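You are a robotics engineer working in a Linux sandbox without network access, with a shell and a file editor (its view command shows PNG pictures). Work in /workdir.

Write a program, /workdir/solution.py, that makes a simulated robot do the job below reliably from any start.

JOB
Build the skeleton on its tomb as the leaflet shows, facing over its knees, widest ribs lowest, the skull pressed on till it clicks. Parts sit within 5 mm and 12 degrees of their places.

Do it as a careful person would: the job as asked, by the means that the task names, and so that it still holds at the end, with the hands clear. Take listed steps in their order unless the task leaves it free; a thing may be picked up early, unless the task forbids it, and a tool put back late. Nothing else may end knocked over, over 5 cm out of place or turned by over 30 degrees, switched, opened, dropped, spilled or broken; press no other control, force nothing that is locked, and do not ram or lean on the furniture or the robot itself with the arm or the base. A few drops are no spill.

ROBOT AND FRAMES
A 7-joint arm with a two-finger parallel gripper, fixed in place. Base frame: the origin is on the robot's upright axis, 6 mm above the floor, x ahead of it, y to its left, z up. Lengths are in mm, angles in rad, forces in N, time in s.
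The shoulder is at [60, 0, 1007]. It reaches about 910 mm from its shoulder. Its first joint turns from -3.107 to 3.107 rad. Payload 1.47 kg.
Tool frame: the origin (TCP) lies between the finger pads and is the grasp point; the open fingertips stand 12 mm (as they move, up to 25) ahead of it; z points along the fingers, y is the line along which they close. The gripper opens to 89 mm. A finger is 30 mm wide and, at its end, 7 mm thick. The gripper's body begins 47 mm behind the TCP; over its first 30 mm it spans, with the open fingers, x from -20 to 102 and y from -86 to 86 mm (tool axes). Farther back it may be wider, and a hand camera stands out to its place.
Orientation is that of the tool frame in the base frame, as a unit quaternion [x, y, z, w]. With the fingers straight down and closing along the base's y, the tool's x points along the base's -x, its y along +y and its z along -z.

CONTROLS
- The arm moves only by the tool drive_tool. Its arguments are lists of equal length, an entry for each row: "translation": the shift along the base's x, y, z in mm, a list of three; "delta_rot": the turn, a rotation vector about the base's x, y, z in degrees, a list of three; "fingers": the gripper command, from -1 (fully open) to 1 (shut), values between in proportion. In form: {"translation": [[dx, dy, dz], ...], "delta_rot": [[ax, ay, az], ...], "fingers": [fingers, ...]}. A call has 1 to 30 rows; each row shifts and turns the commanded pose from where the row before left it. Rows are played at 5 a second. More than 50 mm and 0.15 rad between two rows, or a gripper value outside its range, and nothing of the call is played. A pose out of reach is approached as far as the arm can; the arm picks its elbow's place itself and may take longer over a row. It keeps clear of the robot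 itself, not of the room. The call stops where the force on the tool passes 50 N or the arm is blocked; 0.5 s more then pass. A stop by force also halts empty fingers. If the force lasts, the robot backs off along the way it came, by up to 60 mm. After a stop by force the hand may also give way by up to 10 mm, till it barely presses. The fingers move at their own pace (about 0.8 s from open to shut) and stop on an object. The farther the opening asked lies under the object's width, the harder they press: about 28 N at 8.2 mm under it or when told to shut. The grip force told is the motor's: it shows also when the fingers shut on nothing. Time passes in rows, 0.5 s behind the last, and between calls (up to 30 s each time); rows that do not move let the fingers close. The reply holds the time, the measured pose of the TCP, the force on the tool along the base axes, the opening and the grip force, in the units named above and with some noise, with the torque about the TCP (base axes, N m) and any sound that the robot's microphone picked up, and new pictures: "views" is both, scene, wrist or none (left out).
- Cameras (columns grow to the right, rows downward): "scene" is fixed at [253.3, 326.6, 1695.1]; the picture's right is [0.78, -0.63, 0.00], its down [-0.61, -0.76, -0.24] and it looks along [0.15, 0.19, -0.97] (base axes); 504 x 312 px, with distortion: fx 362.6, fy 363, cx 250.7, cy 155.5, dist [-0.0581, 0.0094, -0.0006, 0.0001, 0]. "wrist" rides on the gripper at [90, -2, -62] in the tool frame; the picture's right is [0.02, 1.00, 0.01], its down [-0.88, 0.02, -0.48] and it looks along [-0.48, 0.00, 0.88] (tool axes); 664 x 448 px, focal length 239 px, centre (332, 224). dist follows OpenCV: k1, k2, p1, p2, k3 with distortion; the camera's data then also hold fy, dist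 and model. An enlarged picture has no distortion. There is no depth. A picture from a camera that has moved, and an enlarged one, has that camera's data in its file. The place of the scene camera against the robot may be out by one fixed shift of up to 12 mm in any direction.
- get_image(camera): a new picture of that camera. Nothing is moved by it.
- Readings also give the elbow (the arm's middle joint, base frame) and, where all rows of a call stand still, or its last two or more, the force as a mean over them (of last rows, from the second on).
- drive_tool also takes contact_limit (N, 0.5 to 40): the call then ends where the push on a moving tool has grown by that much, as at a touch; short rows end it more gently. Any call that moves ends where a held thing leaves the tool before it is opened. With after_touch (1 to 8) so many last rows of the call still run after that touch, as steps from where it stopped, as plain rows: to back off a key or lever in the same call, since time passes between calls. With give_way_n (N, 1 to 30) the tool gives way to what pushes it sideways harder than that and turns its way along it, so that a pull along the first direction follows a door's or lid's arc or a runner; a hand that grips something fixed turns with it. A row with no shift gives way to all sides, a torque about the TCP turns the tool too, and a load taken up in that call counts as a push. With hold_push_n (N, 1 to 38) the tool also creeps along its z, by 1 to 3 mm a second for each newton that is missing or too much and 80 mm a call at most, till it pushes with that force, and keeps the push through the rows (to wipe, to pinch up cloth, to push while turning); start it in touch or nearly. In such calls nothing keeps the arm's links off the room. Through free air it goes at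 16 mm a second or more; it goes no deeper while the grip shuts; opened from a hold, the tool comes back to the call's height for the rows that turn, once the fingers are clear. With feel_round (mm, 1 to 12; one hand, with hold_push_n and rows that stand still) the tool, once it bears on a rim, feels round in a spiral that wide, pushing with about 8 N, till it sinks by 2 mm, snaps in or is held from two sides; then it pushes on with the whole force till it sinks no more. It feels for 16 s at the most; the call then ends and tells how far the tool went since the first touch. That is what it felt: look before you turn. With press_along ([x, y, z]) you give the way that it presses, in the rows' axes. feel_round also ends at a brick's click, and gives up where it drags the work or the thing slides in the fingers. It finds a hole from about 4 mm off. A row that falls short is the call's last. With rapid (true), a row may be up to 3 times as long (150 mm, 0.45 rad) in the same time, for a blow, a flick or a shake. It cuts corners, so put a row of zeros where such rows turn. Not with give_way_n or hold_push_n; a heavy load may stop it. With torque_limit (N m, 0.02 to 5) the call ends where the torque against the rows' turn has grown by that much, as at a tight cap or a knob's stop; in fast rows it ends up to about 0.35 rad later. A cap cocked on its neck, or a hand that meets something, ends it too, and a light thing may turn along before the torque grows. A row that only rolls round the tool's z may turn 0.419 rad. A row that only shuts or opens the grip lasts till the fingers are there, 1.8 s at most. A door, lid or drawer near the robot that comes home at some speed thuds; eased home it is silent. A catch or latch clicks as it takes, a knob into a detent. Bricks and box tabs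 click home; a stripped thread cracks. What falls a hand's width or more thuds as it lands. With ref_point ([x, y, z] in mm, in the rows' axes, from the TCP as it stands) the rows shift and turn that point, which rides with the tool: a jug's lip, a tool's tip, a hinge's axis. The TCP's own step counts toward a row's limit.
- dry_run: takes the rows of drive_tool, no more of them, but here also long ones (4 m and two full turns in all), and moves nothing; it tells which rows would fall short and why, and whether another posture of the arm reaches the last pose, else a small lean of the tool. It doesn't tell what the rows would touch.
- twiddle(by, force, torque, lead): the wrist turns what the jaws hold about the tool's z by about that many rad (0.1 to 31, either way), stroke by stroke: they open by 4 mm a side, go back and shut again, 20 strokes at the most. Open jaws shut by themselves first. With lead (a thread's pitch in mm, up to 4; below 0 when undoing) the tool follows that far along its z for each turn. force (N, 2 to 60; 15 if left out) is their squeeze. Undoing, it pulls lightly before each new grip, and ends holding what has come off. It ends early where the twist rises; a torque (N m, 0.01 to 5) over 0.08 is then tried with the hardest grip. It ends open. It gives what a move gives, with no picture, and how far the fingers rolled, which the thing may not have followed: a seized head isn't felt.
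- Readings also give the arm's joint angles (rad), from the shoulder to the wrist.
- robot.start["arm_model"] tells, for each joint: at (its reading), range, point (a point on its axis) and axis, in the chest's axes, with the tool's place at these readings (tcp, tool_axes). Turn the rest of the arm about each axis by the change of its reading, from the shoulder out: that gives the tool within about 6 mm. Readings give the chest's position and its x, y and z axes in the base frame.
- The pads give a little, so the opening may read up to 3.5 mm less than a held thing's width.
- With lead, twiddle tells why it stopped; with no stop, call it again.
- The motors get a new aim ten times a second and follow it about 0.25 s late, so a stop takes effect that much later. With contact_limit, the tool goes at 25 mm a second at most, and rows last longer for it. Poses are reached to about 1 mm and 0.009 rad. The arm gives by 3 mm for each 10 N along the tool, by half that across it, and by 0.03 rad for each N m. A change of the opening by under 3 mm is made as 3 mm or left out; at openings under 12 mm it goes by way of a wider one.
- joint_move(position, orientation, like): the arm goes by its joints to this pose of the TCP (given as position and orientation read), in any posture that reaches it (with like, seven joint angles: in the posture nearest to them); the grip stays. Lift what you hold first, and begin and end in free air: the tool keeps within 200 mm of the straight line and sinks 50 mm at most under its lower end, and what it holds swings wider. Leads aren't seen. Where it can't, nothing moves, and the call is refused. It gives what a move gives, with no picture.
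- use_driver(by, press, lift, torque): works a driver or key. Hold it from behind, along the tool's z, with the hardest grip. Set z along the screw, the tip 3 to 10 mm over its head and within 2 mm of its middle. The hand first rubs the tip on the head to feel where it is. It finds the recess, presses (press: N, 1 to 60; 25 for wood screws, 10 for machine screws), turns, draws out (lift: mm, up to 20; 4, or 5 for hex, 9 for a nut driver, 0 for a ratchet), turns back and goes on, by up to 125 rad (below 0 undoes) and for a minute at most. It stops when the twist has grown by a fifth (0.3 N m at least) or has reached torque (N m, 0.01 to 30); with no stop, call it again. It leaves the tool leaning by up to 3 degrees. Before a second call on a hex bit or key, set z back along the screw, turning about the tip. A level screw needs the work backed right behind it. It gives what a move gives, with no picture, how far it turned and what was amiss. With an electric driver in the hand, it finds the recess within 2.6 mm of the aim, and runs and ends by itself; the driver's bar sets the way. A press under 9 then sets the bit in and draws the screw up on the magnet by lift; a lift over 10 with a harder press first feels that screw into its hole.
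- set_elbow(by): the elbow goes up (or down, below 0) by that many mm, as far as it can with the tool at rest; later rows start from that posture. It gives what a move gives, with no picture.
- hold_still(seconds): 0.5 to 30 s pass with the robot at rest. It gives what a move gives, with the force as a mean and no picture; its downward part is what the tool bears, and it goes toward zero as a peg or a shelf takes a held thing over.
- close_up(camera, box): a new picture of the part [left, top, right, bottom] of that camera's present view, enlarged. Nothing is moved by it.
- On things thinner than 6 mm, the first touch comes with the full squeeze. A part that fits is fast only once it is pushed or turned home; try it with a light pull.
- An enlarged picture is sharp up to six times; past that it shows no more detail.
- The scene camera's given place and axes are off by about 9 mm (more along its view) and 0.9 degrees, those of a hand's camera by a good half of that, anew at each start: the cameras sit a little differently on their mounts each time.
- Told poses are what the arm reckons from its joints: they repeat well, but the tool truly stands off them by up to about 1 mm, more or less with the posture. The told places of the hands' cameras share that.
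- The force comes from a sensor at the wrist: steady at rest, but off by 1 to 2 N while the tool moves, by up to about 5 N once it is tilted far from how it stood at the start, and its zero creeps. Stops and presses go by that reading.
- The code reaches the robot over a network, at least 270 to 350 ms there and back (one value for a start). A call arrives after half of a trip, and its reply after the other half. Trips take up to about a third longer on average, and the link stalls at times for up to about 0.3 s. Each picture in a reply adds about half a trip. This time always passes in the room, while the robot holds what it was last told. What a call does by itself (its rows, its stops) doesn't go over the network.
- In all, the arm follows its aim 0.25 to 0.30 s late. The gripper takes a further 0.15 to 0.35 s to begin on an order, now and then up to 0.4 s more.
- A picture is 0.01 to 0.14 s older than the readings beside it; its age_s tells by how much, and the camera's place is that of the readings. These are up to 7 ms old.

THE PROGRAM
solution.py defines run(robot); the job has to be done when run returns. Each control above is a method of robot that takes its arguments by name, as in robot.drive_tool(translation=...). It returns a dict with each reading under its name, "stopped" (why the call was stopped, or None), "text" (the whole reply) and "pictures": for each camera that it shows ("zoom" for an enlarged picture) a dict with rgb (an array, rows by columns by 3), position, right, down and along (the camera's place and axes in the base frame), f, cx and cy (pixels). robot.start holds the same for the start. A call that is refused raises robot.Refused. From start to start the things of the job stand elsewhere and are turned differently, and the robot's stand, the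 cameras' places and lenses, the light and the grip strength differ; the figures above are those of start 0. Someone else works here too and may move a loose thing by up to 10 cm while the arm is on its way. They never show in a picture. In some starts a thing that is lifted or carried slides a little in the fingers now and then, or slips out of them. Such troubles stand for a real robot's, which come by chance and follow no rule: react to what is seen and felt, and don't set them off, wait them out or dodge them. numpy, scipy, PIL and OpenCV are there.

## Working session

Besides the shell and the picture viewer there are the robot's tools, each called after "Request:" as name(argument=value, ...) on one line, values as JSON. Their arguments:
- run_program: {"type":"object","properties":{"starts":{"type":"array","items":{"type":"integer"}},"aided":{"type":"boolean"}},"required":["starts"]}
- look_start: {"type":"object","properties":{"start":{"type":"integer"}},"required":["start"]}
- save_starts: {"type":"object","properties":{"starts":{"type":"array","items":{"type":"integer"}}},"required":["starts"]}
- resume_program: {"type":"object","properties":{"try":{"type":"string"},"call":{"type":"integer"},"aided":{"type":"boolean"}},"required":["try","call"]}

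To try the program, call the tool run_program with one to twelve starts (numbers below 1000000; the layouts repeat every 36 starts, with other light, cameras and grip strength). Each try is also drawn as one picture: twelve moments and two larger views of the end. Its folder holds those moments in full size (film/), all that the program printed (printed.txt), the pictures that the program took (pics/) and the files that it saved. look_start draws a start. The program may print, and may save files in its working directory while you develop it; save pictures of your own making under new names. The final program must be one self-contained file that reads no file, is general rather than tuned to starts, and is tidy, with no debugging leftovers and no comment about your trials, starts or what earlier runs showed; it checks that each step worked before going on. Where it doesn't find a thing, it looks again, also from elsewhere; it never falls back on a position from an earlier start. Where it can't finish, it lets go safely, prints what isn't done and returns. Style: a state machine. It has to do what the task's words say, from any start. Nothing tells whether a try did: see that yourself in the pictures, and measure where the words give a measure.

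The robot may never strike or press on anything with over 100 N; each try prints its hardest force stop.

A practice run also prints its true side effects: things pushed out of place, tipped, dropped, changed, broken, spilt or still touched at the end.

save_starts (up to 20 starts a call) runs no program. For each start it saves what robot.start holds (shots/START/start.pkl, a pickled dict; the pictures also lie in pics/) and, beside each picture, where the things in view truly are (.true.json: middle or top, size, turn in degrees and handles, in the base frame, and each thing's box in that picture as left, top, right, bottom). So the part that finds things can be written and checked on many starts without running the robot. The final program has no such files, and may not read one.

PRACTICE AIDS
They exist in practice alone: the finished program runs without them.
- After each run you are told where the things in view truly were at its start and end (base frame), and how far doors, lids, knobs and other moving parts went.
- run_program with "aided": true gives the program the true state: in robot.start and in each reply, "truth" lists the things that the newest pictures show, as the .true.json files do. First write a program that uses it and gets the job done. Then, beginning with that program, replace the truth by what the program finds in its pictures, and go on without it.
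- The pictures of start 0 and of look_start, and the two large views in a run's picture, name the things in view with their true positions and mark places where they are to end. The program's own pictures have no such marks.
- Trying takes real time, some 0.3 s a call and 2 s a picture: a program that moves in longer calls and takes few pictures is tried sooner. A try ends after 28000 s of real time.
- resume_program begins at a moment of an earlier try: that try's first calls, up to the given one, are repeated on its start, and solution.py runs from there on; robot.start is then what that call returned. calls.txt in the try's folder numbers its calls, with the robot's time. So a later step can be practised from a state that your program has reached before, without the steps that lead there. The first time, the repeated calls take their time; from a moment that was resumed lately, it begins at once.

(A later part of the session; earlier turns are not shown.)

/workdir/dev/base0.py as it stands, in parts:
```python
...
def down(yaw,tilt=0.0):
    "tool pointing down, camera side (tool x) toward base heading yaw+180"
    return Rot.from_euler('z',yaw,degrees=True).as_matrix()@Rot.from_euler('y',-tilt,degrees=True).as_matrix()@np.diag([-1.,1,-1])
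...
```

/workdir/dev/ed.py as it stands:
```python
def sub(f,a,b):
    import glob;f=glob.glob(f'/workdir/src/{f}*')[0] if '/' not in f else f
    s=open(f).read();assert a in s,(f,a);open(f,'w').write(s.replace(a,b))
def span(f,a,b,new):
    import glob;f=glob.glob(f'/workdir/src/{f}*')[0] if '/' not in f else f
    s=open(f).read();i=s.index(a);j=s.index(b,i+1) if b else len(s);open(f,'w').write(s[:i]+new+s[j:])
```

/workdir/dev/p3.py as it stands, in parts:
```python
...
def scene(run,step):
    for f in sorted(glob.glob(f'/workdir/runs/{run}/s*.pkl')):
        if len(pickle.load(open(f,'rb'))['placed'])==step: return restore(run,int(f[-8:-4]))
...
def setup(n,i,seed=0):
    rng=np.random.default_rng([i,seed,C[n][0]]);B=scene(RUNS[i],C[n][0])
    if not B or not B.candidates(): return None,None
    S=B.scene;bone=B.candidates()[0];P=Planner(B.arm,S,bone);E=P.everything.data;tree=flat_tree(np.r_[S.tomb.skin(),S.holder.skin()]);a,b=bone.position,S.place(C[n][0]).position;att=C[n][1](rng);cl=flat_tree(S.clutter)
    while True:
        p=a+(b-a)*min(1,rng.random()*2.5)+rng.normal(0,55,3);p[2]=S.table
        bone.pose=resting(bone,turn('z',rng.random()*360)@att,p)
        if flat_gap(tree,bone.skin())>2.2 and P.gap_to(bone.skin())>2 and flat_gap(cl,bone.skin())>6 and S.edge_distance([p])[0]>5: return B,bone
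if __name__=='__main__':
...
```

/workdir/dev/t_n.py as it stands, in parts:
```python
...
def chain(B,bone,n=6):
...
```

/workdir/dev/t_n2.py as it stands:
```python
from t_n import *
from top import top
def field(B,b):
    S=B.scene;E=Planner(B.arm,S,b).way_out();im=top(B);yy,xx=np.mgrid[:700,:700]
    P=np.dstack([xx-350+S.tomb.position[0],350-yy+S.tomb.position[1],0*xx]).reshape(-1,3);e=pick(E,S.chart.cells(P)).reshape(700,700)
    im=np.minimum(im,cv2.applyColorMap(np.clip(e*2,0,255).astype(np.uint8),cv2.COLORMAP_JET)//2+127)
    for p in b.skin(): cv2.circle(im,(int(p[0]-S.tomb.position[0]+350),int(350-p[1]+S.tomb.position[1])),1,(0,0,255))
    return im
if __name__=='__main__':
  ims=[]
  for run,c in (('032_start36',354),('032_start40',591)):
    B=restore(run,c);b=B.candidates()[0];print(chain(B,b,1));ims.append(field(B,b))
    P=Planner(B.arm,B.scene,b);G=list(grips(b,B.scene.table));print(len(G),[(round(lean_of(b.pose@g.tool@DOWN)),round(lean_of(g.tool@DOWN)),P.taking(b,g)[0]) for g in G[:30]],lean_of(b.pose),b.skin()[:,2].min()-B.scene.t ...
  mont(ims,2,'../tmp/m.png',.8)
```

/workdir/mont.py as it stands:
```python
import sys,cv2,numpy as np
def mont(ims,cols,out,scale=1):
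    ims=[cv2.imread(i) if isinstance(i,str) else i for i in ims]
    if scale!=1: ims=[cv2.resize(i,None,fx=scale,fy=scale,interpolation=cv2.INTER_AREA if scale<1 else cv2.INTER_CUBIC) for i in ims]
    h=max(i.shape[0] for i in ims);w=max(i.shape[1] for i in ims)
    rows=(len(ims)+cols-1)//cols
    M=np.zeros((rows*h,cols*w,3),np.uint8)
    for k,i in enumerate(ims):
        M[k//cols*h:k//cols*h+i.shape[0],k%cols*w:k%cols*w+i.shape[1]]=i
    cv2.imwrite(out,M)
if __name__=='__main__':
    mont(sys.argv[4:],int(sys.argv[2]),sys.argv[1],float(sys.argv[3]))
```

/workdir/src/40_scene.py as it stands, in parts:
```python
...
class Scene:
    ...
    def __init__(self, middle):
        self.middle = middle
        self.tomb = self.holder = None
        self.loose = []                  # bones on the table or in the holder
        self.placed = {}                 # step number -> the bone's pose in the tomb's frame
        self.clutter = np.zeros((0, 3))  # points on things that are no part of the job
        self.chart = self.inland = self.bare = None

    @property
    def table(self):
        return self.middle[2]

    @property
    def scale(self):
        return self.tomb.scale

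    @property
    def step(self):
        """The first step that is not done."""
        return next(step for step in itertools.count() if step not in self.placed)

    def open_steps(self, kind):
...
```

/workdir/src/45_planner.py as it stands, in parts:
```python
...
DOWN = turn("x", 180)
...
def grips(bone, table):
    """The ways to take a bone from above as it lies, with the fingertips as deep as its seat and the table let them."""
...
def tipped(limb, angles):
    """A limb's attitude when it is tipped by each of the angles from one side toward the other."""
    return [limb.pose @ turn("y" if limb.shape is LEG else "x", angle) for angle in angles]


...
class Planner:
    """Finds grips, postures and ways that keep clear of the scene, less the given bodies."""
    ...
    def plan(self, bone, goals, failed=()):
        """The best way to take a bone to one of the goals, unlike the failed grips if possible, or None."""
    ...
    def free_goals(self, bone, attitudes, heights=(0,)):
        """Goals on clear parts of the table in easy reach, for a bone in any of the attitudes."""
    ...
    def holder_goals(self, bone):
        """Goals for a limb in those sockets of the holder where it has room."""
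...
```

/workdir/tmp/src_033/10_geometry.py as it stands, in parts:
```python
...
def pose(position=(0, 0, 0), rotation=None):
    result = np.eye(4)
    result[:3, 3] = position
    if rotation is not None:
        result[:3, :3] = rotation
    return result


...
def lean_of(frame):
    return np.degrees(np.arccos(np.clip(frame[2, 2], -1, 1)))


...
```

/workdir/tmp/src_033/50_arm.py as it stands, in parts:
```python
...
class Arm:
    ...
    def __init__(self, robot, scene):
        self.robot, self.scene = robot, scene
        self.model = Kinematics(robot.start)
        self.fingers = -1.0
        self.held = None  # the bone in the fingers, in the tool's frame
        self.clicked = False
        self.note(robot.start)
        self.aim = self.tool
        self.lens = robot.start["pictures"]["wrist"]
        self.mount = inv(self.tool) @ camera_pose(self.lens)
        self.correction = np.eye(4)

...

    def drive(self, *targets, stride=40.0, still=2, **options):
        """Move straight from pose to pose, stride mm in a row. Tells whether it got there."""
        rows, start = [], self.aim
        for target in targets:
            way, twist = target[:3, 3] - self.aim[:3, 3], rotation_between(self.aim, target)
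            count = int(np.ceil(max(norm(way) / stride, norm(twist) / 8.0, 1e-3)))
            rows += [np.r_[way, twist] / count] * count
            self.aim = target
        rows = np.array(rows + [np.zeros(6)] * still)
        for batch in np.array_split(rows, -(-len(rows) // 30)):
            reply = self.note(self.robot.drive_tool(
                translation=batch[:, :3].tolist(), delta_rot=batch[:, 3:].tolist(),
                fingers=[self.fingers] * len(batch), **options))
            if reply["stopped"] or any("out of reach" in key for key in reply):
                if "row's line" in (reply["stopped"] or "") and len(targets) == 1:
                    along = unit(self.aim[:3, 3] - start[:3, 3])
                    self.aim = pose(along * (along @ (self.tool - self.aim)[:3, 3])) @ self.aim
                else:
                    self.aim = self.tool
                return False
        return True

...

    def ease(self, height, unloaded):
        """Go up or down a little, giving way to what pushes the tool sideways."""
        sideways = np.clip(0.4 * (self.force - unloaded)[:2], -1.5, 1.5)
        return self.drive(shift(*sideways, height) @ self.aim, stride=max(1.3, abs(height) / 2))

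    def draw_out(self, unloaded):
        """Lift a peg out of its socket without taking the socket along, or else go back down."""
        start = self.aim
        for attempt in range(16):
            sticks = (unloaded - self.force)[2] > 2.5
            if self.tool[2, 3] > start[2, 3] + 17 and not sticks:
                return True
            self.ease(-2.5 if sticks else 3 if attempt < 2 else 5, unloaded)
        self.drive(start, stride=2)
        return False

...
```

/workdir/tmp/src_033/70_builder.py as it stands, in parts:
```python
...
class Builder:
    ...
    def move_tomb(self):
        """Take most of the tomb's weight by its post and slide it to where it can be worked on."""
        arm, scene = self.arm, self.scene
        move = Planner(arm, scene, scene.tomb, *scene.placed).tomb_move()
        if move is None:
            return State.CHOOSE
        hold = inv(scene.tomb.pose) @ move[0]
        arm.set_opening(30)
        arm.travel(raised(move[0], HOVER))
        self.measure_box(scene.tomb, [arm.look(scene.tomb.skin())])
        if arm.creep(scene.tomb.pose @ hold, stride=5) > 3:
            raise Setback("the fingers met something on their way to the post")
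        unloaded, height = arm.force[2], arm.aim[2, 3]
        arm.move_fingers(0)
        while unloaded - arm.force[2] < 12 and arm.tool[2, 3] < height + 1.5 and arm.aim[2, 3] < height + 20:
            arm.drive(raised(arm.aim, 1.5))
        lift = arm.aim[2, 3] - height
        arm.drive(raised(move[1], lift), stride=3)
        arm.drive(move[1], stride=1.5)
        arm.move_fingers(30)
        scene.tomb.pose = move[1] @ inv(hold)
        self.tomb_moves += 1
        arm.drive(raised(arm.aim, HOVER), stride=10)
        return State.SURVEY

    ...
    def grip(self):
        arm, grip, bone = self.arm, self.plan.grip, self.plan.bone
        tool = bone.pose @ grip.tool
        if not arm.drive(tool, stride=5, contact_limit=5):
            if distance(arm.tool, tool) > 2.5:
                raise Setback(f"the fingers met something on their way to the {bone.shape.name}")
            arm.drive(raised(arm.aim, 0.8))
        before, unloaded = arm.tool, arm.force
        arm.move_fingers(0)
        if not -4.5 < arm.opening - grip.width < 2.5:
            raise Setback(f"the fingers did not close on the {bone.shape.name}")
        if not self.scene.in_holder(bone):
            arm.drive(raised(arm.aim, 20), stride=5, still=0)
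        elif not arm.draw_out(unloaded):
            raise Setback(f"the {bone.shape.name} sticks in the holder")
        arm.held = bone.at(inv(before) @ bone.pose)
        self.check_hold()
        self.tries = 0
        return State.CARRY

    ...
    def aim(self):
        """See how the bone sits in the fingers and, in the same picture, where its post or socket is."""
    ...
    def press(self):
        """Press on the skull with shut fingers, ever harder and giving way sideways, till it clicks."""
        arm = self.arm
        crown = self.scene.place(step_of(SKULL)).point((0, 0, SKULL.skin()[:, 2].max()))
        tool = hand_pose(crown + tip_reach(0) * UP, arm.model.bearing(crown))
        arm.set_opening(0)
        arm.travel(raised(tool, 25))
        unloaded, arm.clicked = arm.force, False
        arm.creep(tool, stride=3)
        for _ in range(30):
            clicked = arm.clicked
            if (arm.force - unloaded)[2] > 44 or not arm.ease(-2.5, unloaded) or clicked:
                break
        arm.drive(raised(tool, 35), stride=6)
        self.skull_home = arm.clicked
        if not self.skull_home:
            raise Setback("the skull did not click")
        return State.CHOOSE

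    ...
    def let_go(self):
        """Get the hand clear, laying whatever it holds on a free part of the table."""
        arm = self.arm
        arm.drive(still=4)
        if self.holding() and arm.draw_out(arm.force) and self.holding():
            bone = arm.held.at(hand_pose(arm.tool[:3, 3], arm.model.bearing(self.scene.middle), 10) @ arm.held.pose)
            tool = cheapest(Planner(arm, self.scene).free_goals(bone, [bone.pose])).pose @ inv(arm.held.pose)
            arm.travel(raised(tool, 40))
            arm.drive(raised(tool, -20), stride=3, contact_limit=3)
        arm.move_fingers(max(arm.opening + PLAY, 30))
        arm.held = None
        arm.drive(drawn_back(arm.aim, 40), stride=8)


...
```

View /workdir/tmp/m.png

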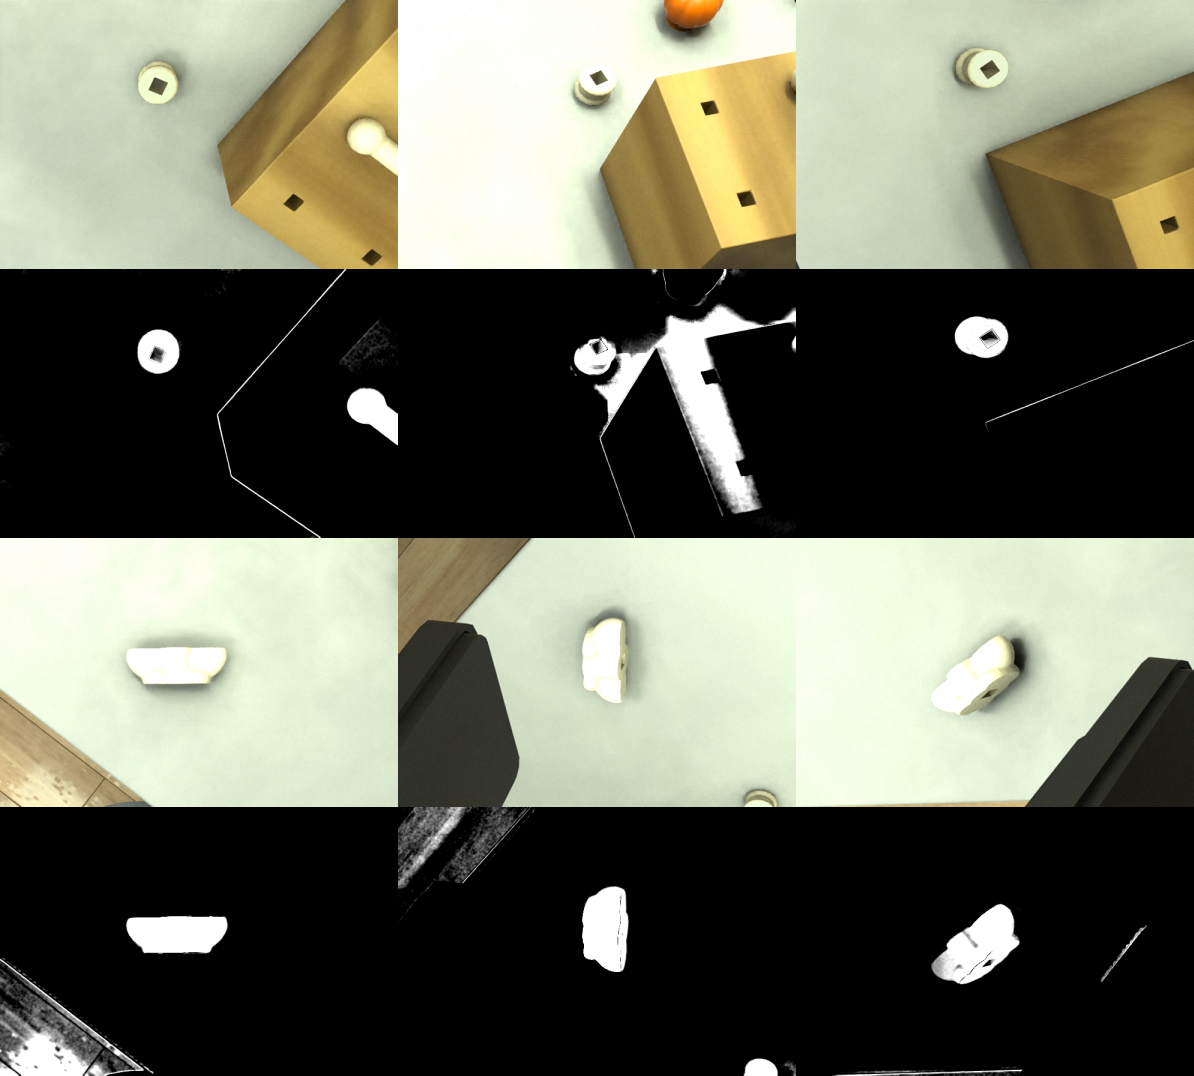

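```bash
cd /workdir/dev; cat > e1.py <<'E'
from ed import *
sub('50_arm','''    def draw_out(self, unloaded):
        """Lift a peg out of its socket without taking the socket along, or else go back down."""
        start = self.aim
''','''    def draw_out(self):
        """Lift a peg out of its socket without taking the socket along, or else go back down."""
        start = self.aim
''')
sub('50_arm','sticks = (unloaded - self.force)[2] > 2.5','sticks = self.push[2] < -2.5')
sub('50_arm','3 if attempt < 2 else 5, unloaded)','3 if attempt < 2 else 5)')
sub('50_arm','def ease(self, height, unloaded):','def ease(self, height):')
sub('50_arm','0.4 * (self.force - unloaded)[:2]','0.4 * self.push[:2]')
sub('50_arm','''        self.aim = self.tool
        self.lens''','''        self.aim, self.unloaded = self.tool, self.force
        self.lens''')
sub('50_arm','''    def drive(self''','''    @property
    def push(self):
        """The force on the tool, less what was read when it was last at rest in free air."""
        return self.force - self.unloaded

    def drive(self''')
sub('70_builder','unloaded, height = arm.force[2], arm.aim[2, 3]','arm.unloaded, height = arm.force, arm.aim[2, 3]')
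sub('70_builder','while unloaded - arm.force[2] < 12','while arm.push[2] > -12')
sub('70_builder','before, unloaded = arm.tool, arm.force','before, arm.unloaded = arm.tool, arm.force')
sub('70_builder','arm.draw_out(unloaded)','arm.draw_out()')
sub('70_builder','arm.draw_out(arm.force)','arm.draw_out()')
sub('70_builder','unloaded, arm.clicked = arm.force, False','arm.unloaded, arm.clicked = arm.force, False')
sub('70_builder','(arm.force - unloaded)[2] > 44 or not arm.ease(-2.5, unloaded)','arm.push[2] > 44 or not arm.ease(-2.5)')
sub('70_builder','''        arm.drive(still=4)
''','''        arm.drive(still=4)
        if arm.push[2] < 2.5:
            arm.unloaded = arm.force
''')
sub('50_arm','when it was last at rest in free air','when it bore nothing')
E
python3 e1.py; grep -n unloaded ../src/*; sed -i 's/if flat_gap(tree,bone.skin())>2.2 and P.gap_to(bone.skin())>2 and/if flat_gap(tree,bone.skin())>2.2 and (8 if seed>=100 else 999)>P.gap_to(bone.skin())>2 and/' p3.py; export OMP_NUM_THREADS=1 OPENBLAS_NUM_THREADS=1; (python3 p3.py 100 ver rib sho arm > ../tmp/a.txt 2>&1 &  python3 p3.py 101 ver pel sku leg > ../tmp/b.txt 2>&1; wait); cat ../tmp/a.txt ../tmp/b.txt
```

```text
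../src/50_arm.py:24:        self.aim, self.unloaded = self.tool, self.force
../src/50_arm.py:42:        return self.force - self.unloaded
../src/70_builder.py:76:        arm.unloaded, height = arm.force, arm.aim[2, 3]
../src/70_builder.py:139:        before, arm.unloaded = arm.tool, arm.force
../src/70_builder.py:240:        arm.unloaded, arm.clicked = arm.force, False
../src/70_builder.py:419:            arm.unloaded = arm.force
Still running in the background as job /tmp/bash_jobs.1000/b279717b6e08 (pid 8710).
```

```bash
cd /workdir; grep -n "measure_loose middle\|fitted middle" runs/032_start22/log.txt | cut -c1-100 | head; python3 - <<'E'
import cv2,pickle,re
from mont import mont
N=[int(re.search(r'#(\d+)',l)[1]) for l in open('runs/032_start22/log.txt') if 'measure_loose middle' in l]
ims=[cv2.imdecode(pickle.load(open(f'runs/032_start22/f{n:03d}.pkl','rb'))['views'][0]['jpg'],1)[:,:,::-1][20:420,130:530] for n in (N[0],N[-1])]
mont(ims,2,'tmp/m.png',1.7)
E
```

```text
264:   fit#136 measure_loose middle rib ring 0.96 d [ 1.3 -0.8  0.2] r [ 0.   0.  -0.1] 
301:   fit#141 measure_loose middle rib ring 0.67 d [-2.7 -0.7  0.1] r [ 1.1 -0.8  0.1] 
308:   fit#142 fitted middle rib ring 0.93 d [ 1.5 -1.1 -2.2] r [-0.9 -0.8  0.3] 
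309:   fit#143 fitted middle rib ring 0.93 d [ 2.  -1.  -2.6] r [-1.  -1.1  0.3] 
338:   fit#148 measure_loose middle rib ring 0.93 d [-0.2 -1.5 -0.2] r [-0.9  0.6  0. ] 
345:   fit#149 fitted middle rib ring 0.92 d [-0.5 -1.   1.9] r [-0.  -0.8  0.3] 
346:   fit#150 fitted middle rib ring 0.93 d [-1.  -1.   2.5] r [ 0.  -1.   0.3] 
349:   fit#152 fitted middle rib ring 0.93 d [-0.4 -0.   0.4] r [ 0.  -0.2  0. ] 
350:   fit#153 fitted middle rib ring 0.92 d [-0.5 -0.   0.5] r [ 0.  -0.2  0. ] 
352:   fit#154 fitted middle rib ring 0.93 d [-0.1 -0.   0.1] r [ 0.   0.1 -0. ] 
```

View /workdir/tmp/m.png

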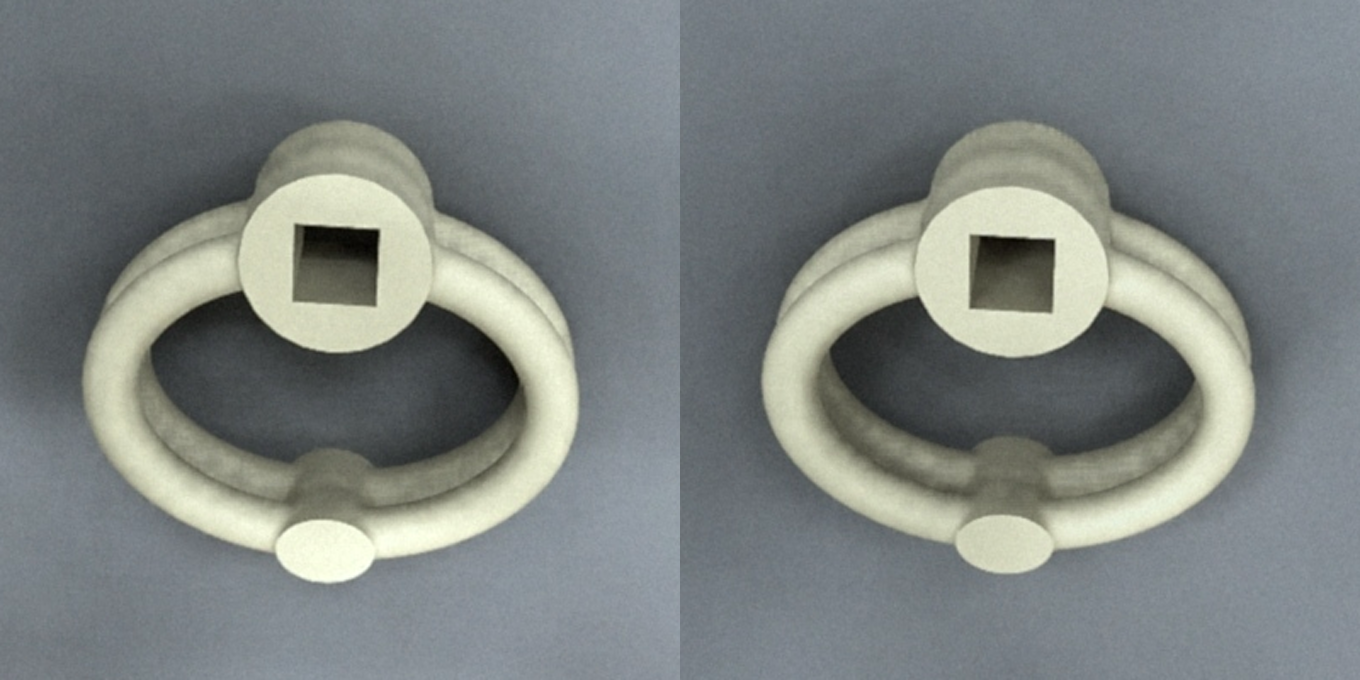

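```bash
cd /workdir; cat tmp/a.txt tmp/b.txt | sed -E 's/\| [0-9]+: [^|]*ok[^|]*//g'; python3 - <<'E'
import cv2,glob
from mont import mont
mont([cv2.imread(f)[:560,70:630] for f in sorted(glob.glob('tmp/bad_*'))],4,'tmp/m.png',.62);print(sorted(glob.glob('tmp/bad_*')))
E
```

```text
ver 20 / 20 0: D54@40(12s) ok35/35 31s 
rib 19 / 19 2: D120@0(15s) ok15/15 29s
sho 19 / 19 1: A0/56>34^ ok5/5 
arm 19 / 19 0: A20/20 ok40/52 
ver 20 / 20 0: D120@40(10s) ok40/40 32s 
pel 22 / 22 0: D42@0 A0/56>34 ok35/35 
sku 19 / 19 1: A21/53>19 ok0/0 
leg 19 / 22 0: A15/15 H30/60 ok0/0 | 9: NOWAY 17s | 11: D12@0 A40/40 A0/0 A0/0 A0/0 A0/0 107s | 16: A25/25 A0/0 A0/0 A0/0 A0/0 A0/0 103s 
['tmp/bad_leg0.png', 'tmp/bad_leg1.png', 'tmp/bad_leg2.png', 'tmp/bad_verS0.png']
```

View /workdir/tmp/m.png

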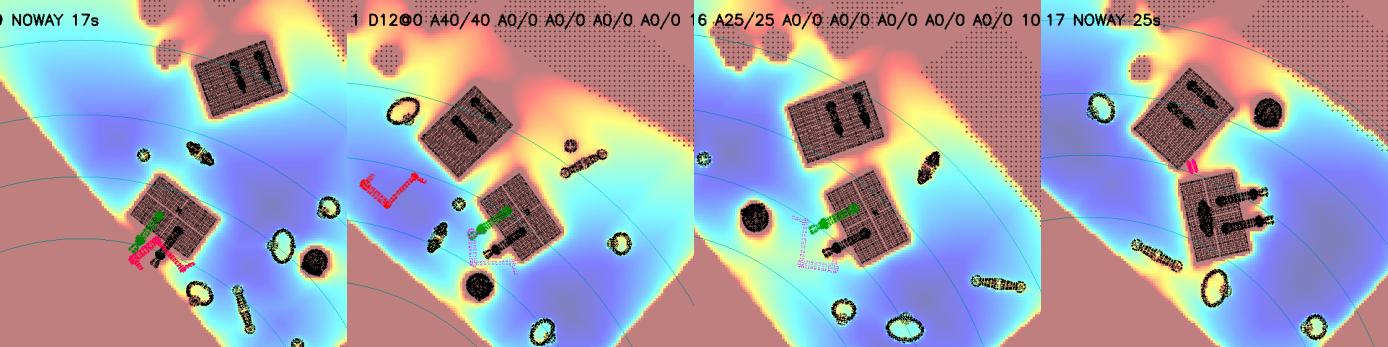

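```bash
cd /workdir/dev; cat > t_l.py <<'E'
from p3 import *
for i in (11,16):
    B,b=setup('leg',i,101);print(chain(B,b,3),b.middle);P=Planner(B.arm,B.scene,b)
    print(len(P.holder_goals(b)),sorted({(round(lean_of(b.pose@g.tool@DOWN)),round(lean_of(g.tool@DOWN))) for g in grips(b,B.scene.table) if lean_of(g.tool@DOWN)<63}))
    for a in (120,110,105,100):
        p=P.plan(b,P.free_goals(b,tipped(b,(a,-a))));print(a,p and (lean_of(b.pose@p.grip.tool@DOWN),lean_of(p.goal.pose@p.grip.tool@DOWN),p.goal.pose[2,:3],p.cost))
E
python3 t_l.py; cat ../tmp/b.txt | tail -1
```

```text
D12@0 A40/40 A0/0 49s [192.39 543.15 741.36]
2 [(30, 60), (35, 55), (40, 50), (45, 45), (50, 40), (55, 35), (60, 30)]
120 None
110 None
105 (np.float64(59.99999999999996), np.float64(45.00000000000005), array([-0.26,  0.  ,  0.97]), np.float64(12.575491549797377))
100 (np.float64(40.00000000000001), np.float64(60.00000000000001), array([-0.17,  0.  ,  0.98]), np.float64(10.453551599906627))
A25/25 A0/0 A0/0 53s [ 99.8  605.19 758.39]
3 [(30, 60), (35, 55), (40, 50), (45, 45), (50, 40), (55, 35), (60, 30)]
120 None
110 None
105 (np.float64(44.999999999999986), np.float64(60.00000000000002), array([0.26, 0.  , 0.97]), np.float64(14.533673848290887))
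100 (np.float64(39.99999999999999), np.float64(60.00000000000001), array([0.17, 0.  , 0.98]), np.float64(10.634723518719444))
leg 19 / 22 0: A15/15 H30/60 ok0/0 | 1: A0/0 H40/50 ok0/0 | 2: A0/0 H35/55 ok0/0 20s | 3: A0/0 H30/60 ok0/0 | 4: A0/0 H30/60 ok5/5 | 5: H35/55 ok5/5 | 6: A0/0 H35/55 ok0/0 | 7: A10/10 H50/40 ok0/0 | 8: A5/5 H40/50 ok0/0 | 9: NOWAY 17s | 10: H30/60 ok0/0 | 11: D12@0 A40/40 A0/0 A0/0 A0/0 A0/0 107s | 12: A0/0 H55/35 ok0/0 | 13: A10/10 H30/60 ok0/0 | 14: A5/5 H60/30 ok0/0 20s | 15: A0/0 H40/50 ok0/0 | 16: A25/25 A0/0 A0/0 A0/0 A0/0 A0/0 103s | 17: A0/0 H35/55 ok5/5 | 18: A0/0 H30/60 ok0/0 | 19: D42@0 A0/0 H55/35 ok0/0 | 20: A5/5 H45/45 ok0/0 | 21: A5/5 H30/60 ok0/0
```

```bash
cd /workdir && ls && wc -l src/* && cat mk.sh && cat src/70_builder.py
```

```text
__pycache__
dev
lg.sh
mk.sh
mont.py
ov.py
pics
runs
shots
show.py
solution.py
src
start0
tmp
     8 src/00_about.py
   116 src/10_geometry.py
   122 src/20_shapes.py
   170 src/22_kit.py
   114 src/25_hand.py
   243 src/30_vision.py
   243 src/35_search.py
   130 src/40_scene.py
   414 src/45_planner.py
   157 src/50_arm.py
   162 src/60_survey.py
   431 src/70_builder.py
  2310 total
#!/bin/bash
# mk.sh [extra files]: build solution.py from src (+ dev extras)
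cd /workdir; cat src/*.py "$@" > solution.py; python3 -m py_compile solution.py
# ---------------------------------------------------------------- the state machine

class State(Enum):
    SURVEY = auto()
    MOVE_TOMB = auto()
    CHOOSE = auto()
    NUDGE = auto()
    APPROACH = auto()
    GRIP = auto()
    CARRY = auto()
    AIM = auto()
    ADAPT = auto()
    SET_DOWN = auto()
    LEAVE = auto()
    INSERT = auto()
    RELEASE = auto()
    PRESS = auto()
    INSPECT = auto()
    RECOVER = auto()
    GIVE_UP = auto()
    DONE = auto()


class Builder:
    """Each state has a method of its name, which does its work, checks it and gives the next state."""

    PATIENCE = 15  # setbacks in one step before the job is given up
    TRIES = 5      # to place a bone before it is put down and taken anew

    def __init__(self, robot):
        overhead = camera_pose(robot.start["pictures"]["scene"])
        level = robot.start["chest position"][2] - 270.0
        self.scene = Scene(apply(overhead, (0, 0, (level - overhead[2, 3]) / overhead[2, 2])))
        self.arm = Arm(robot, self.scene)
        self.surveyor = Surveyor(self.arm, self.scene)
        self.plan = None
        self.failed_grips = []
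        self.setbacks = Counter()
        self.tries = self.tomb_moves = self.nudges = 0
        self.dice = np.random.default_rng(0)
        self.skull_home = False

    def run(self):
        state = State.SURVEY
        while state is not State.DONE:
            if self.setbacks[self.step] >= self.PATIENCE:
                state = State.GIVE_UP
            try:
                state = getattr(self, state.name.lower())()
            except Exception as setback:  # whatever went wrong, the hand has to let go and get clear
                print(f"{state.name}: {setback}")
                self.setbacks[self.step] += 1
                state = State.DONE if state is State.GIVE_UP else State.RECOVER

    # ---- the states

    def survey(self):
        self.surveyor.survey()
        scene = self.scene
        cramped = flat_gap(flat_tree(scene.fixtures()), scene.leg_room()) < 4 and self.tomb_moves < 3
        far = self.arm.model.reach(scene.tomb.point(POST)) > EASY_REACH and not self.tomb_moves
        return State.MOVE_TOMB if (cramped or far) and self.step <= step_of(PELVIS) else State.CHOOSE

    def move_tomb(self):
        """Take most of the tomb's weight by its post and slide it to where it can be worked on."""
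        arm, scene = self.arm, self.scene
        move = Planner(arm, scene, scene.tomb, *scene.placed).tomb_move()
        if move is None:
            return State.CHOOSE
        hold = inv(scene.tomb.pose) @ move[0]
        arm.set_opening(30)
        arm.travel(raised(move[0], HOVER))
        self.measure_box(scene.tomb, [arm.look(scene.tomb.skin())])
        if arm.creep(scene.tomb.pose @ hold, stride=5) > 3:
            raise Setback("the fingers met something on their way to the post")
        arm.unloaded, height = arm.force, arm.aim[2, 3]
        arm.move_fingers(0)
        while arm.push[2] > -12 and arm.tool[2, 3] < height + 1.5 and arm.aim[2, 3] < height + 20:
            arm.drive(raised(arm.aim, 1.5))
        lift = arm.aim[2, 3] - height
        arm.drive(raised(move[1], lift), stride=3)
        arm.drive(move[1], stride=1.5)
        arm.move_fingers(30)
        scene.tomb.pose = move[1] @ inv(hold)
        self.tomb_moves += 1
        arm.drive(raised(arm.aim, HOVER), stride=10)
        return State.SURVEY

    def choose(self):
        """Plan the next move: clear the legs' room, else do the next step, else make its bone easier to take."""
        if step_of(SKULL) in self.scene.placed and not self.skull_home:
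            return State.PRESS
        if self.step == len(STEPS):
            return State.INSPECT
        if not self.candidates():
            self.setbacks[self.step] += 3
            raise Setback(f"no {STEPS[self.step][0].name} is found")
        self.plan = (cheapest(self.plan_aside(bone) for bone in self.scene.loose if self.hinders_legs(bone))
                     or self.plan_step() or cheapest(self.plan_aside(bone) for bone in self.candidates()))
        return State.APPROACH if self.plan else State.NUDGE

    def nudge(self):
        """Move a bone that cannot be gripped with the shut fingers: drag it, pressing on its top, or push it."""
        arm = self.arm
        bone, on_top, start, end, swivel = self.plan_nudge()
        arm.set_opening(0)
        arm.travel(lifted_off(start)[-1], swivel)
        self.scene.loose.remove(bone)
        if arm.creep(lifted_off(start)[0], stride=5) < 3:
            if not arm.drive(raised(start, -6 * on_top), stride=1, contact_limit=3):
                arm.drive(raised(arm.aim, -1.5 if on_top else 1.5))
            arm.drive(pose((end - start)[:3, 3]) @ arm.aim, stride=4, contact_limit=5)
        arm.drive(*lifted_off(arm.aim)[::3], stride=10)
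        self.setbacks[self.step] += 0.7
        return State.SURVEY

    def approach(self):
        """Go over the bone and see that it is still as it was planned for."""
        arm, plan, bone = self.arm, self.plan, self.plan.bone
        self.failed_grips.append(plan.grip)
        arm.set_opening(plan.grip.opening)
        arm.travel(drawn_back(bone.pose @ plan.grip.tool, HOVER), plan.pick_swivel)
        self.scene.loose.remove(bone)
        plan.bone = self.measure_loose(bone)
        if alike(plan.bone.pose, bone.pose, 3, 5):
            return State.GRIP
        self.scene.loose.append(plan.bone)
        self.failed_grips.pop()
        self.setbacks[self.step] += 0.3
        return State.CHOOSE

    def grip(self):
        arm, grip, bone = self.arm, self.plan.grip, self.plan.bone
        tool = bone.pose @ grip.tool
        if not arm.drive(tool, stride=5, contact_limit=5):
            if distance(arm.tool, tool) > 2.5:
                raise Setback(f"the fingers met something on their way to the {bone.shape.name}")
            arm.drive(raised(arm.aim, 0.8))
        before, arm.unloaded = arm.tool, arm.force
        arm.move_fingers(0)
        if not -4.5 < arm.opening - grip.width < 2.5:
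            raise Setback(f"the fingers did not close on the {bone.shape.name}")
        if not self.scene.in_holder(bone):
            arm.drive(raised(arm.aim, 20), stride=5, still=0)
        elif not arm.draw_out():
            raise Setback(f"the {bone.shape.name} sticks in the holder")
        arm.held = bone.at(inv(before) @ bone.pose)
        self.check_hold()
        self.tries = 0
        return State.CARRY

    def carry(self):
        arm, plan = self.arm, self.plan
        arm.travel(aiming(plan.goal.pose @ inv(arm.held.pose), plan.goal, plan.aside), plan.place_swivel)
        self.check_hold()
        return State.AIM

    def aim(self):
        """See how the bone sits in the fingers and, in the same picture, where its post or socket is."""
        arm, plan = self.arm, self.plan
        mouth = plan.goal.pose[:3, 3] + (0 if arm.held.shape.pegged else plan.goal.slide) * UP
        close = arm.look(np.r_[apply(arm.tool, arm.held.skin()), mouth + 12 * np.c_[circle(8), np.zeros(8)]], 5)
        held = self.measure_hold(close)
        if not alike(inv(arm.held.pose), plan.grip.tool, 3, 8):
            return State.ADAPT
        if not plan.goal.slide:
            return State.SET_DOWN
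        plan.goal.pose = self.measure_seat(close, held) @ plan.goal.pose
        return State.INSERT

    def adapt(self):
        """The bone has slid in the fingers: go on if it can still be placed like that."""
        plan = self.plan
        grip = replace(plan.grip, tool=inv(self.arm.held.pose))
        nearly = replace(plan.goal, pose=raised(plan.goal.pose, 3))
        cost, swivel, aside = Planner(self.arm, self.scene).placing(plan.bone, grip, nearly)
        self.tries += 1
        if cost == np.inf or self.tries > self.TRIES:
            raise Setback(f"the {plan.bone.shape.name} has slid too far in the fingers")
        self.plan = replace(plan, grip=grip, place_swivel=swivel, aside=aside)
        return State.CARRY

    def set_down(self):
        tool = self.plan.goal.pose @ inv(self.arm.held.pose)
        self.arm.drive(raised(tool, AIM_HEIGHT), stride=10)
        self.arm.creep(raised(tool, -0.5), stride=2)
        return State.LEAVE

    def leave(self):
        """Let go of a bone that is to be taken anew."""
        plan = self.plan
        self.open_and_withdraw()
        self.setbacks[self.step] += 0.7
        self.failed_grips = []
        if lean_of(plan.goal.pose) > 5 and not plan.bone.shape.pegged:
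            return State.SURVEY
        self.scene.loose.append(self.measure_loose(plan.bone.at(plan.goal.pose)))
        return State.CHOOSE

    def insert(self):
        """Lower the bone home, looking before and after it enters; back off if it does not go."""
        arm, goal, kind = self.arm, self.plan.goal, self.plan.bone.shape
        seat = goal.pose @ inv(arm.held.pose)
        arm.drive(raised(seat, goal.slide + AIM_HEIGHT), stride=10, still=0)
        arm.settle(raised(seat, goal.slide + 6))
        arm.settle(raised(seat, goal.slide + 2.5))
        arm.clicked = False
        home = (self.lined_up(1.6) and arm.creep(raised(seat, goal.slide - 7), stride=1.2) < 3
                and self.lined_up(2.5) and arm.creep(raised(seat, -0.5), stride=4) < (6 if kind is SKULL else 4))
        self.check_hold()
        if home:
            return State.LEAVE if goal.step is None else State.RELEASE
        arm.drive(raised(seat, goal.slide + AIM_HEIGHT), stride=6)
        arm.drive(aiming(seat, goal, self.plan.aside), stride=10, still=3)
        self.check_hold()
        self.tries += 1
        if self.tries > self.TRIES:
            raise Setback(f"the {kind.name} does not go home")
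        return State.AIM

    def release(self):
        arm, scene, step = self.arm, self.scene, self.plan.goal.step
        self.open_and_withdraw()
        place = scene.place(step)
        seen = fit(place, [arm.look(place.skin())], (0.5, 0.5, 1, 1.5, 1.5, 4, 0), 4.0, scene.points(clutter=False))
        if seen.score < 0.35:
            raise Setback(f"the {place.shape.name} is not seen in its place")
        scene.note_placed(step, seen)
        self.skull_home |= place.shape is SKULL and arm.clicked
        self.failed_grips = []
        return State.CHOOSE

    def press(self):
        """Press on the skull with shut fingers, ever harder and giving way sideways, till it clicks."""
        arm = self.arm
        crown = self.scene.place(step_of(SKULL)).point((0, 0, SKULL.skin()[:, 2].max()))
        tool = hand_pose(crown + tip_reach(0) * UP, arm.model.bearing(crown))
        arm.set_opening(0)
        arm.travel(raised(tool, 25))
        arm.unloaded, arm.clicked = arm.force, False
        arm.creep(tool, stride=3)
        for _ in range(30):
            clicked = arm.clicked
            if arm.push[2] > 44 or not arm.ease(-2.5) or clicked:
                break
        arm.drive(raised(tool, 35), stride=6)
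        self.skull_home = arm.clicked
        if not self.skull_home:
            raise Setback("the skull did not click")
        return State.CHOOSE

    def inspect(self):
        """Look at the skeleton from three sides. The stack is right if its top is."""
        scene = self.scene
        steps = [step for step, (kind, _) in enumerate(STEPS) if kind in (LEG, SHOULDERS, SKULL, ARM)]
        views = self.surveyor.observe(np.vstack([scene.place(step).skin() for step in steps]), 3,
                                      without=(scene.tomb, *scene.placed))
        self.measure_box(scene.tomb, views)
        for step in steps:
            place, seen = scene.place(step), self.surveyor.see_place(step, views)
            if seen.score < 0.35 or not alike(seen.pose, place.pose, 4.5, 11):
                if place.shape.pegged:
                    del scene.placed[step]
                    raise Setback(f"one {place.shape.name} is out of place")
                print(f"Not confirmed: the {place.shape.name} is not seen in its place.")
        print("All bones are on the tomb and the skull has clicked.")
        return State.DONE

    def recover(self):
        self.let_go()
        return State.SURVEY

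    def give_up(self):
        undone = [kind.name for step, (kind, _) in enumerate(STEPS) if step not in self.scene.placed]
        print("Not done:", ", ".join(undone + ["the skull's click"] * (not self.skull_home)) or "the last check")
        self.let_go()
        return State.DONE

    # ---- what to do next

    @property
    def step(self):
        return self.scene.step

    def candidates(self):
        return [bone for bone in self.scene.loose if bone.shape is STEPS[self.step][0]]

    def goals(self, step):
        """Where to let go of a step's bone: on its seat or, where the hand cannot get that far, low on the post."""
        scene, place = self.scene, self.scene.place(step)
        if place.shape is ARM:
            place.pose = scene.built(step_of(SHOULDERS)).pose @ inv(scene.place(step_of(SHOULDERS)).pose) @ place.pose
        slide = PEG_LENGTH * place.scale if place.shape.pegged else scene.tomb.point(POST)[2] - place.position[2]
        return [Goal(raised(place.pose, short) @ turn("z", yaw), step, slide - short, 4 + short / 8 if short else 0)
                for yaw in place.shape.symmetries for short in np.arange(0, max(slide - 58, 1), 14)]

    def plan_step(self):
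        """The best plan for the next step. Of a pair of limbs, the first leaves the other the side that suits it."""
        arm, scene, kind, bones = self.arm, self.scene, STEPS[self.step][0], self.candidates()
        sides, plans = self.scene.open_steps(kind), []
        for bone, step in itertools.product(bones, sides):
            plan = Planner(arm, scene, bone).plan(bone, self.goals(step), self.failed_grips)
            if plan and len(bones) == len(sides) == 2:
                sequel = Planner(arm, scene, *bones).plan(bones[bone is bones[0]], self.goals(sum(sides) - step))
                plan.cost += sequel.cost if sequel else 30
            plans.append(plan)
        return cheapest(plans)

    def hinders_legs(self, bone):
        """Whether a bone lies where a leg goes, or would be shut in by it."""
        room = self.scene.leg_room()
        gap = flat_gap(flat_tree(bone.skin()), room)
        if gap > 50 or bone.shape is LEG or self.scene.in_holder(bone):
            return False
        with_legs = Planner(self.arm, self.scene, bone, reserved=room)
        return gap < 6 or not with_legs.plan(bone, self.goals(step_of(bone.shape)))

    def plan_aside(self, bone):
        goals = [goal for step in self.scene.open_steps(bone.shape) for goal in self.goals(step)]
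        return Planner(self.arm, self.scene, bone).plan_aside(bone, goals, self.failed_grips)

    def plan_nudge(self):
        """Dragging is tried first and, for a bone that may roll, pushing every other time."""
        self.nudges += 1
        for bone in self.candidates():
            planner = Planner(self.arm, self.scene, bone)
            rolls = bone.shape in (SKULL, VERTEBRA) and lean_of(bone.pose) > 30
            for on_top in (False, True) if rolls and self.nudges % 2 else (True, False):
                if not self.scene.in_holder(bone) and (stroke := planner.nudge(bone, on_top, self.dice)):
                    return bone, on_top, *stroke, planner.posture(*stroke, lifted_off(stroke[0])[-1])[1]
        raise Setback(f"there is no way to take the {STEPS[self.step][0].name}")

    # ---- checks

    def holding(self):
        """Whether the fingers are still on the bone, and not shut or on the post."""
        return self.arm.held is not None and self.arm.opening > 0.62 * self.plan.grip.width

    def check_hold(self):
        if not self.holding():
            raise Setback(f"the {self.plan.bone.shape.name} is no longer in the fingers")

    def measure_loose(self, bone):
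        """See exactly how a bone lies under the hand."""
        lean = 3 if lean_of(bone.pose) > 0.01 or bone.shape.pegged else 0
        seen = fit(bone, [self.arm.look(bone.skin(), 15)], (4, 4, 0.1, lean, lean, 8, 0), 4.0,
                   self.scene.points(clutter=False))
        if seen.score < FOUND:
            raise Setback(f"the {bone.shape.name} is no longer as it was")
        return self.scene.as_gripped(seen)

    def measure_hold(self, view):
        """See how the bone sits in the fingers; it counts as slid or tipped only if that fits the picture better.
        How a limb is tipped is hard to see, so at first it is taken to be as it was gripped."""
        held, middle = self.arm.held, self.plan.grip.middle
        play = 0 if held.shape.pegged and self.tries < 2 else 2

        def fitted(offset, spread, reach):
            guess = held.at(view.tool @ pose(offset[:3]) @ turn_about(middle, offset[3:]) @ held.pose)
            return fit(guess, [view], spread, reach, axes=view.tool[:3, :3], pivot=apply(view.tool, middle))

        seen, dice = fitted(np.zeros(6), (0.4, 1, 0.4, 2, play, 4, 0), 2.0), np.random.default_rng(0)
        for count, (tips, far) in enumerate(itertools.product((False, True), np.linspace(0, 1.5, 70))):
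            if count and seen.score > 0.8:
                break
            offset = dice.normal(size=6) * (4 * far, 1, 5 * far, 2.5, 22 * far * tips, 3) * (far > 0)
            slid = fitted(offset, (3, 1, 3, 3, 8 if tips or play else 0, 5, 0), 4.0)
            if slid.score > seen.score + (0.1 if count else 0.05):
                seen = slid
        if seen.score < FOUND:
            raise Setback(f"the {seen.shape.name} is not seen well in the fingers")
        self.arm.held = seen.at(inv(view.tool) @ seen.pose)
        return seen

    def lined_up(self, within):
        """Whether the held bone is seen upright, with its hole or the tip of its peg on the goal's line."""
        self.check_hold()
        held = self.measure_hold(self.arm.look(apply(self.arm.tool, self.arm.held.skin())))
        entry = held.point((0, 0, -PEG_LENGTH * held.shape.pegged))
        return norm((entry - self.plan.goal.pose[:3, 3])[:2]) < within and lean_of(held.pose) < 10

    def measure_box(self, box, views, *held):
        """See where the tomb or the holder is now, unless it is hidden. Gives how it has moved."""
        others = np.vstack([self.scene.points(box, clutter=False)] + [bone.skin() for bone in held])
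        if not in_sight(box, views, others):
            return np.eye(4)
        before, seen = box.pose, fit(box, views, (3, 3, 0, 0, 0, 2, 0), 3.0, others)
        if seen.score < 0.4:
            raise Setback(f"the {'tomb' if box.shape is TOMB else 'holder'} is no longer where it was")
        box.pose = seen.pose
        return seen.pose @ inv(before)

    def measure_seat(self, close, held):
        """See where the tomb, holder or shoulder bone is that is to take the held bone. Gives how it has moved."""
        scene, step = self.scene, step_of(SHOULDERS)
        box = scene.holder if self.plan.goal.step is None else scene.tomb
        views, others = [close, self.arm.look(box.skin())], np.r_[scene.points(step, clutter=False), held.skin()]
        if held.shape is not ARM or box is scene.holder or not in_sight(scene.built(step), views, others):
            return self.measure_box(box, views, held)
        before = scene.built(step)
        seen = fit(before, views, (1, 1, 0.2, 0.3, 0.5, 2, 0), 3.0, others)
        if seen.score < 0.4:
            raise Setback("the shoulder bone is no longer where it was")
        scene.note_placed(step, seen)
        return seen.pose @ inv(before.pose)

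    # ---- letting go

    def open_and_withdraw(self):
        self.arm.move_fingers(self.plan.grip.opening - 4)
        self.arm.held = None
        self.arm.drive(drawn_back(self.arm.aim, self.plan.goal.retreat), stride=10, still=3)

    def let_go(self):
        """Get the hand clear, laying whatever it holds on a free part of the table."""
        arm = self.arm
        arm.drive(still=4)
        if arm.push[2] < 2.5:
            arm.unloaded = arm.force
        if self.holding() and arm.draw_out() and self.holding():
            bone = arm.held.at(hand_pose(arm.tool[:3, 3], arm.model.bearing(self.scene.middle), 10) @ arm.held.pose)
            tool = cheapest(Planner(arm, self.scene).free_goals(bone, [bone.pose])).pose @ inv(arm.held.pose)
            arm.travel(raised(tool, 40))
            arm.drive(raised(tool, -20), stride=3, contact_limit=3)
        arm.move_fingers(max(arm.opening + PLAY, 30))
        arm.held = None
        arm.drive(drawn_back(arm.aim, 40), stride=8)


def run(robot):
    Builder(robot).run()
```

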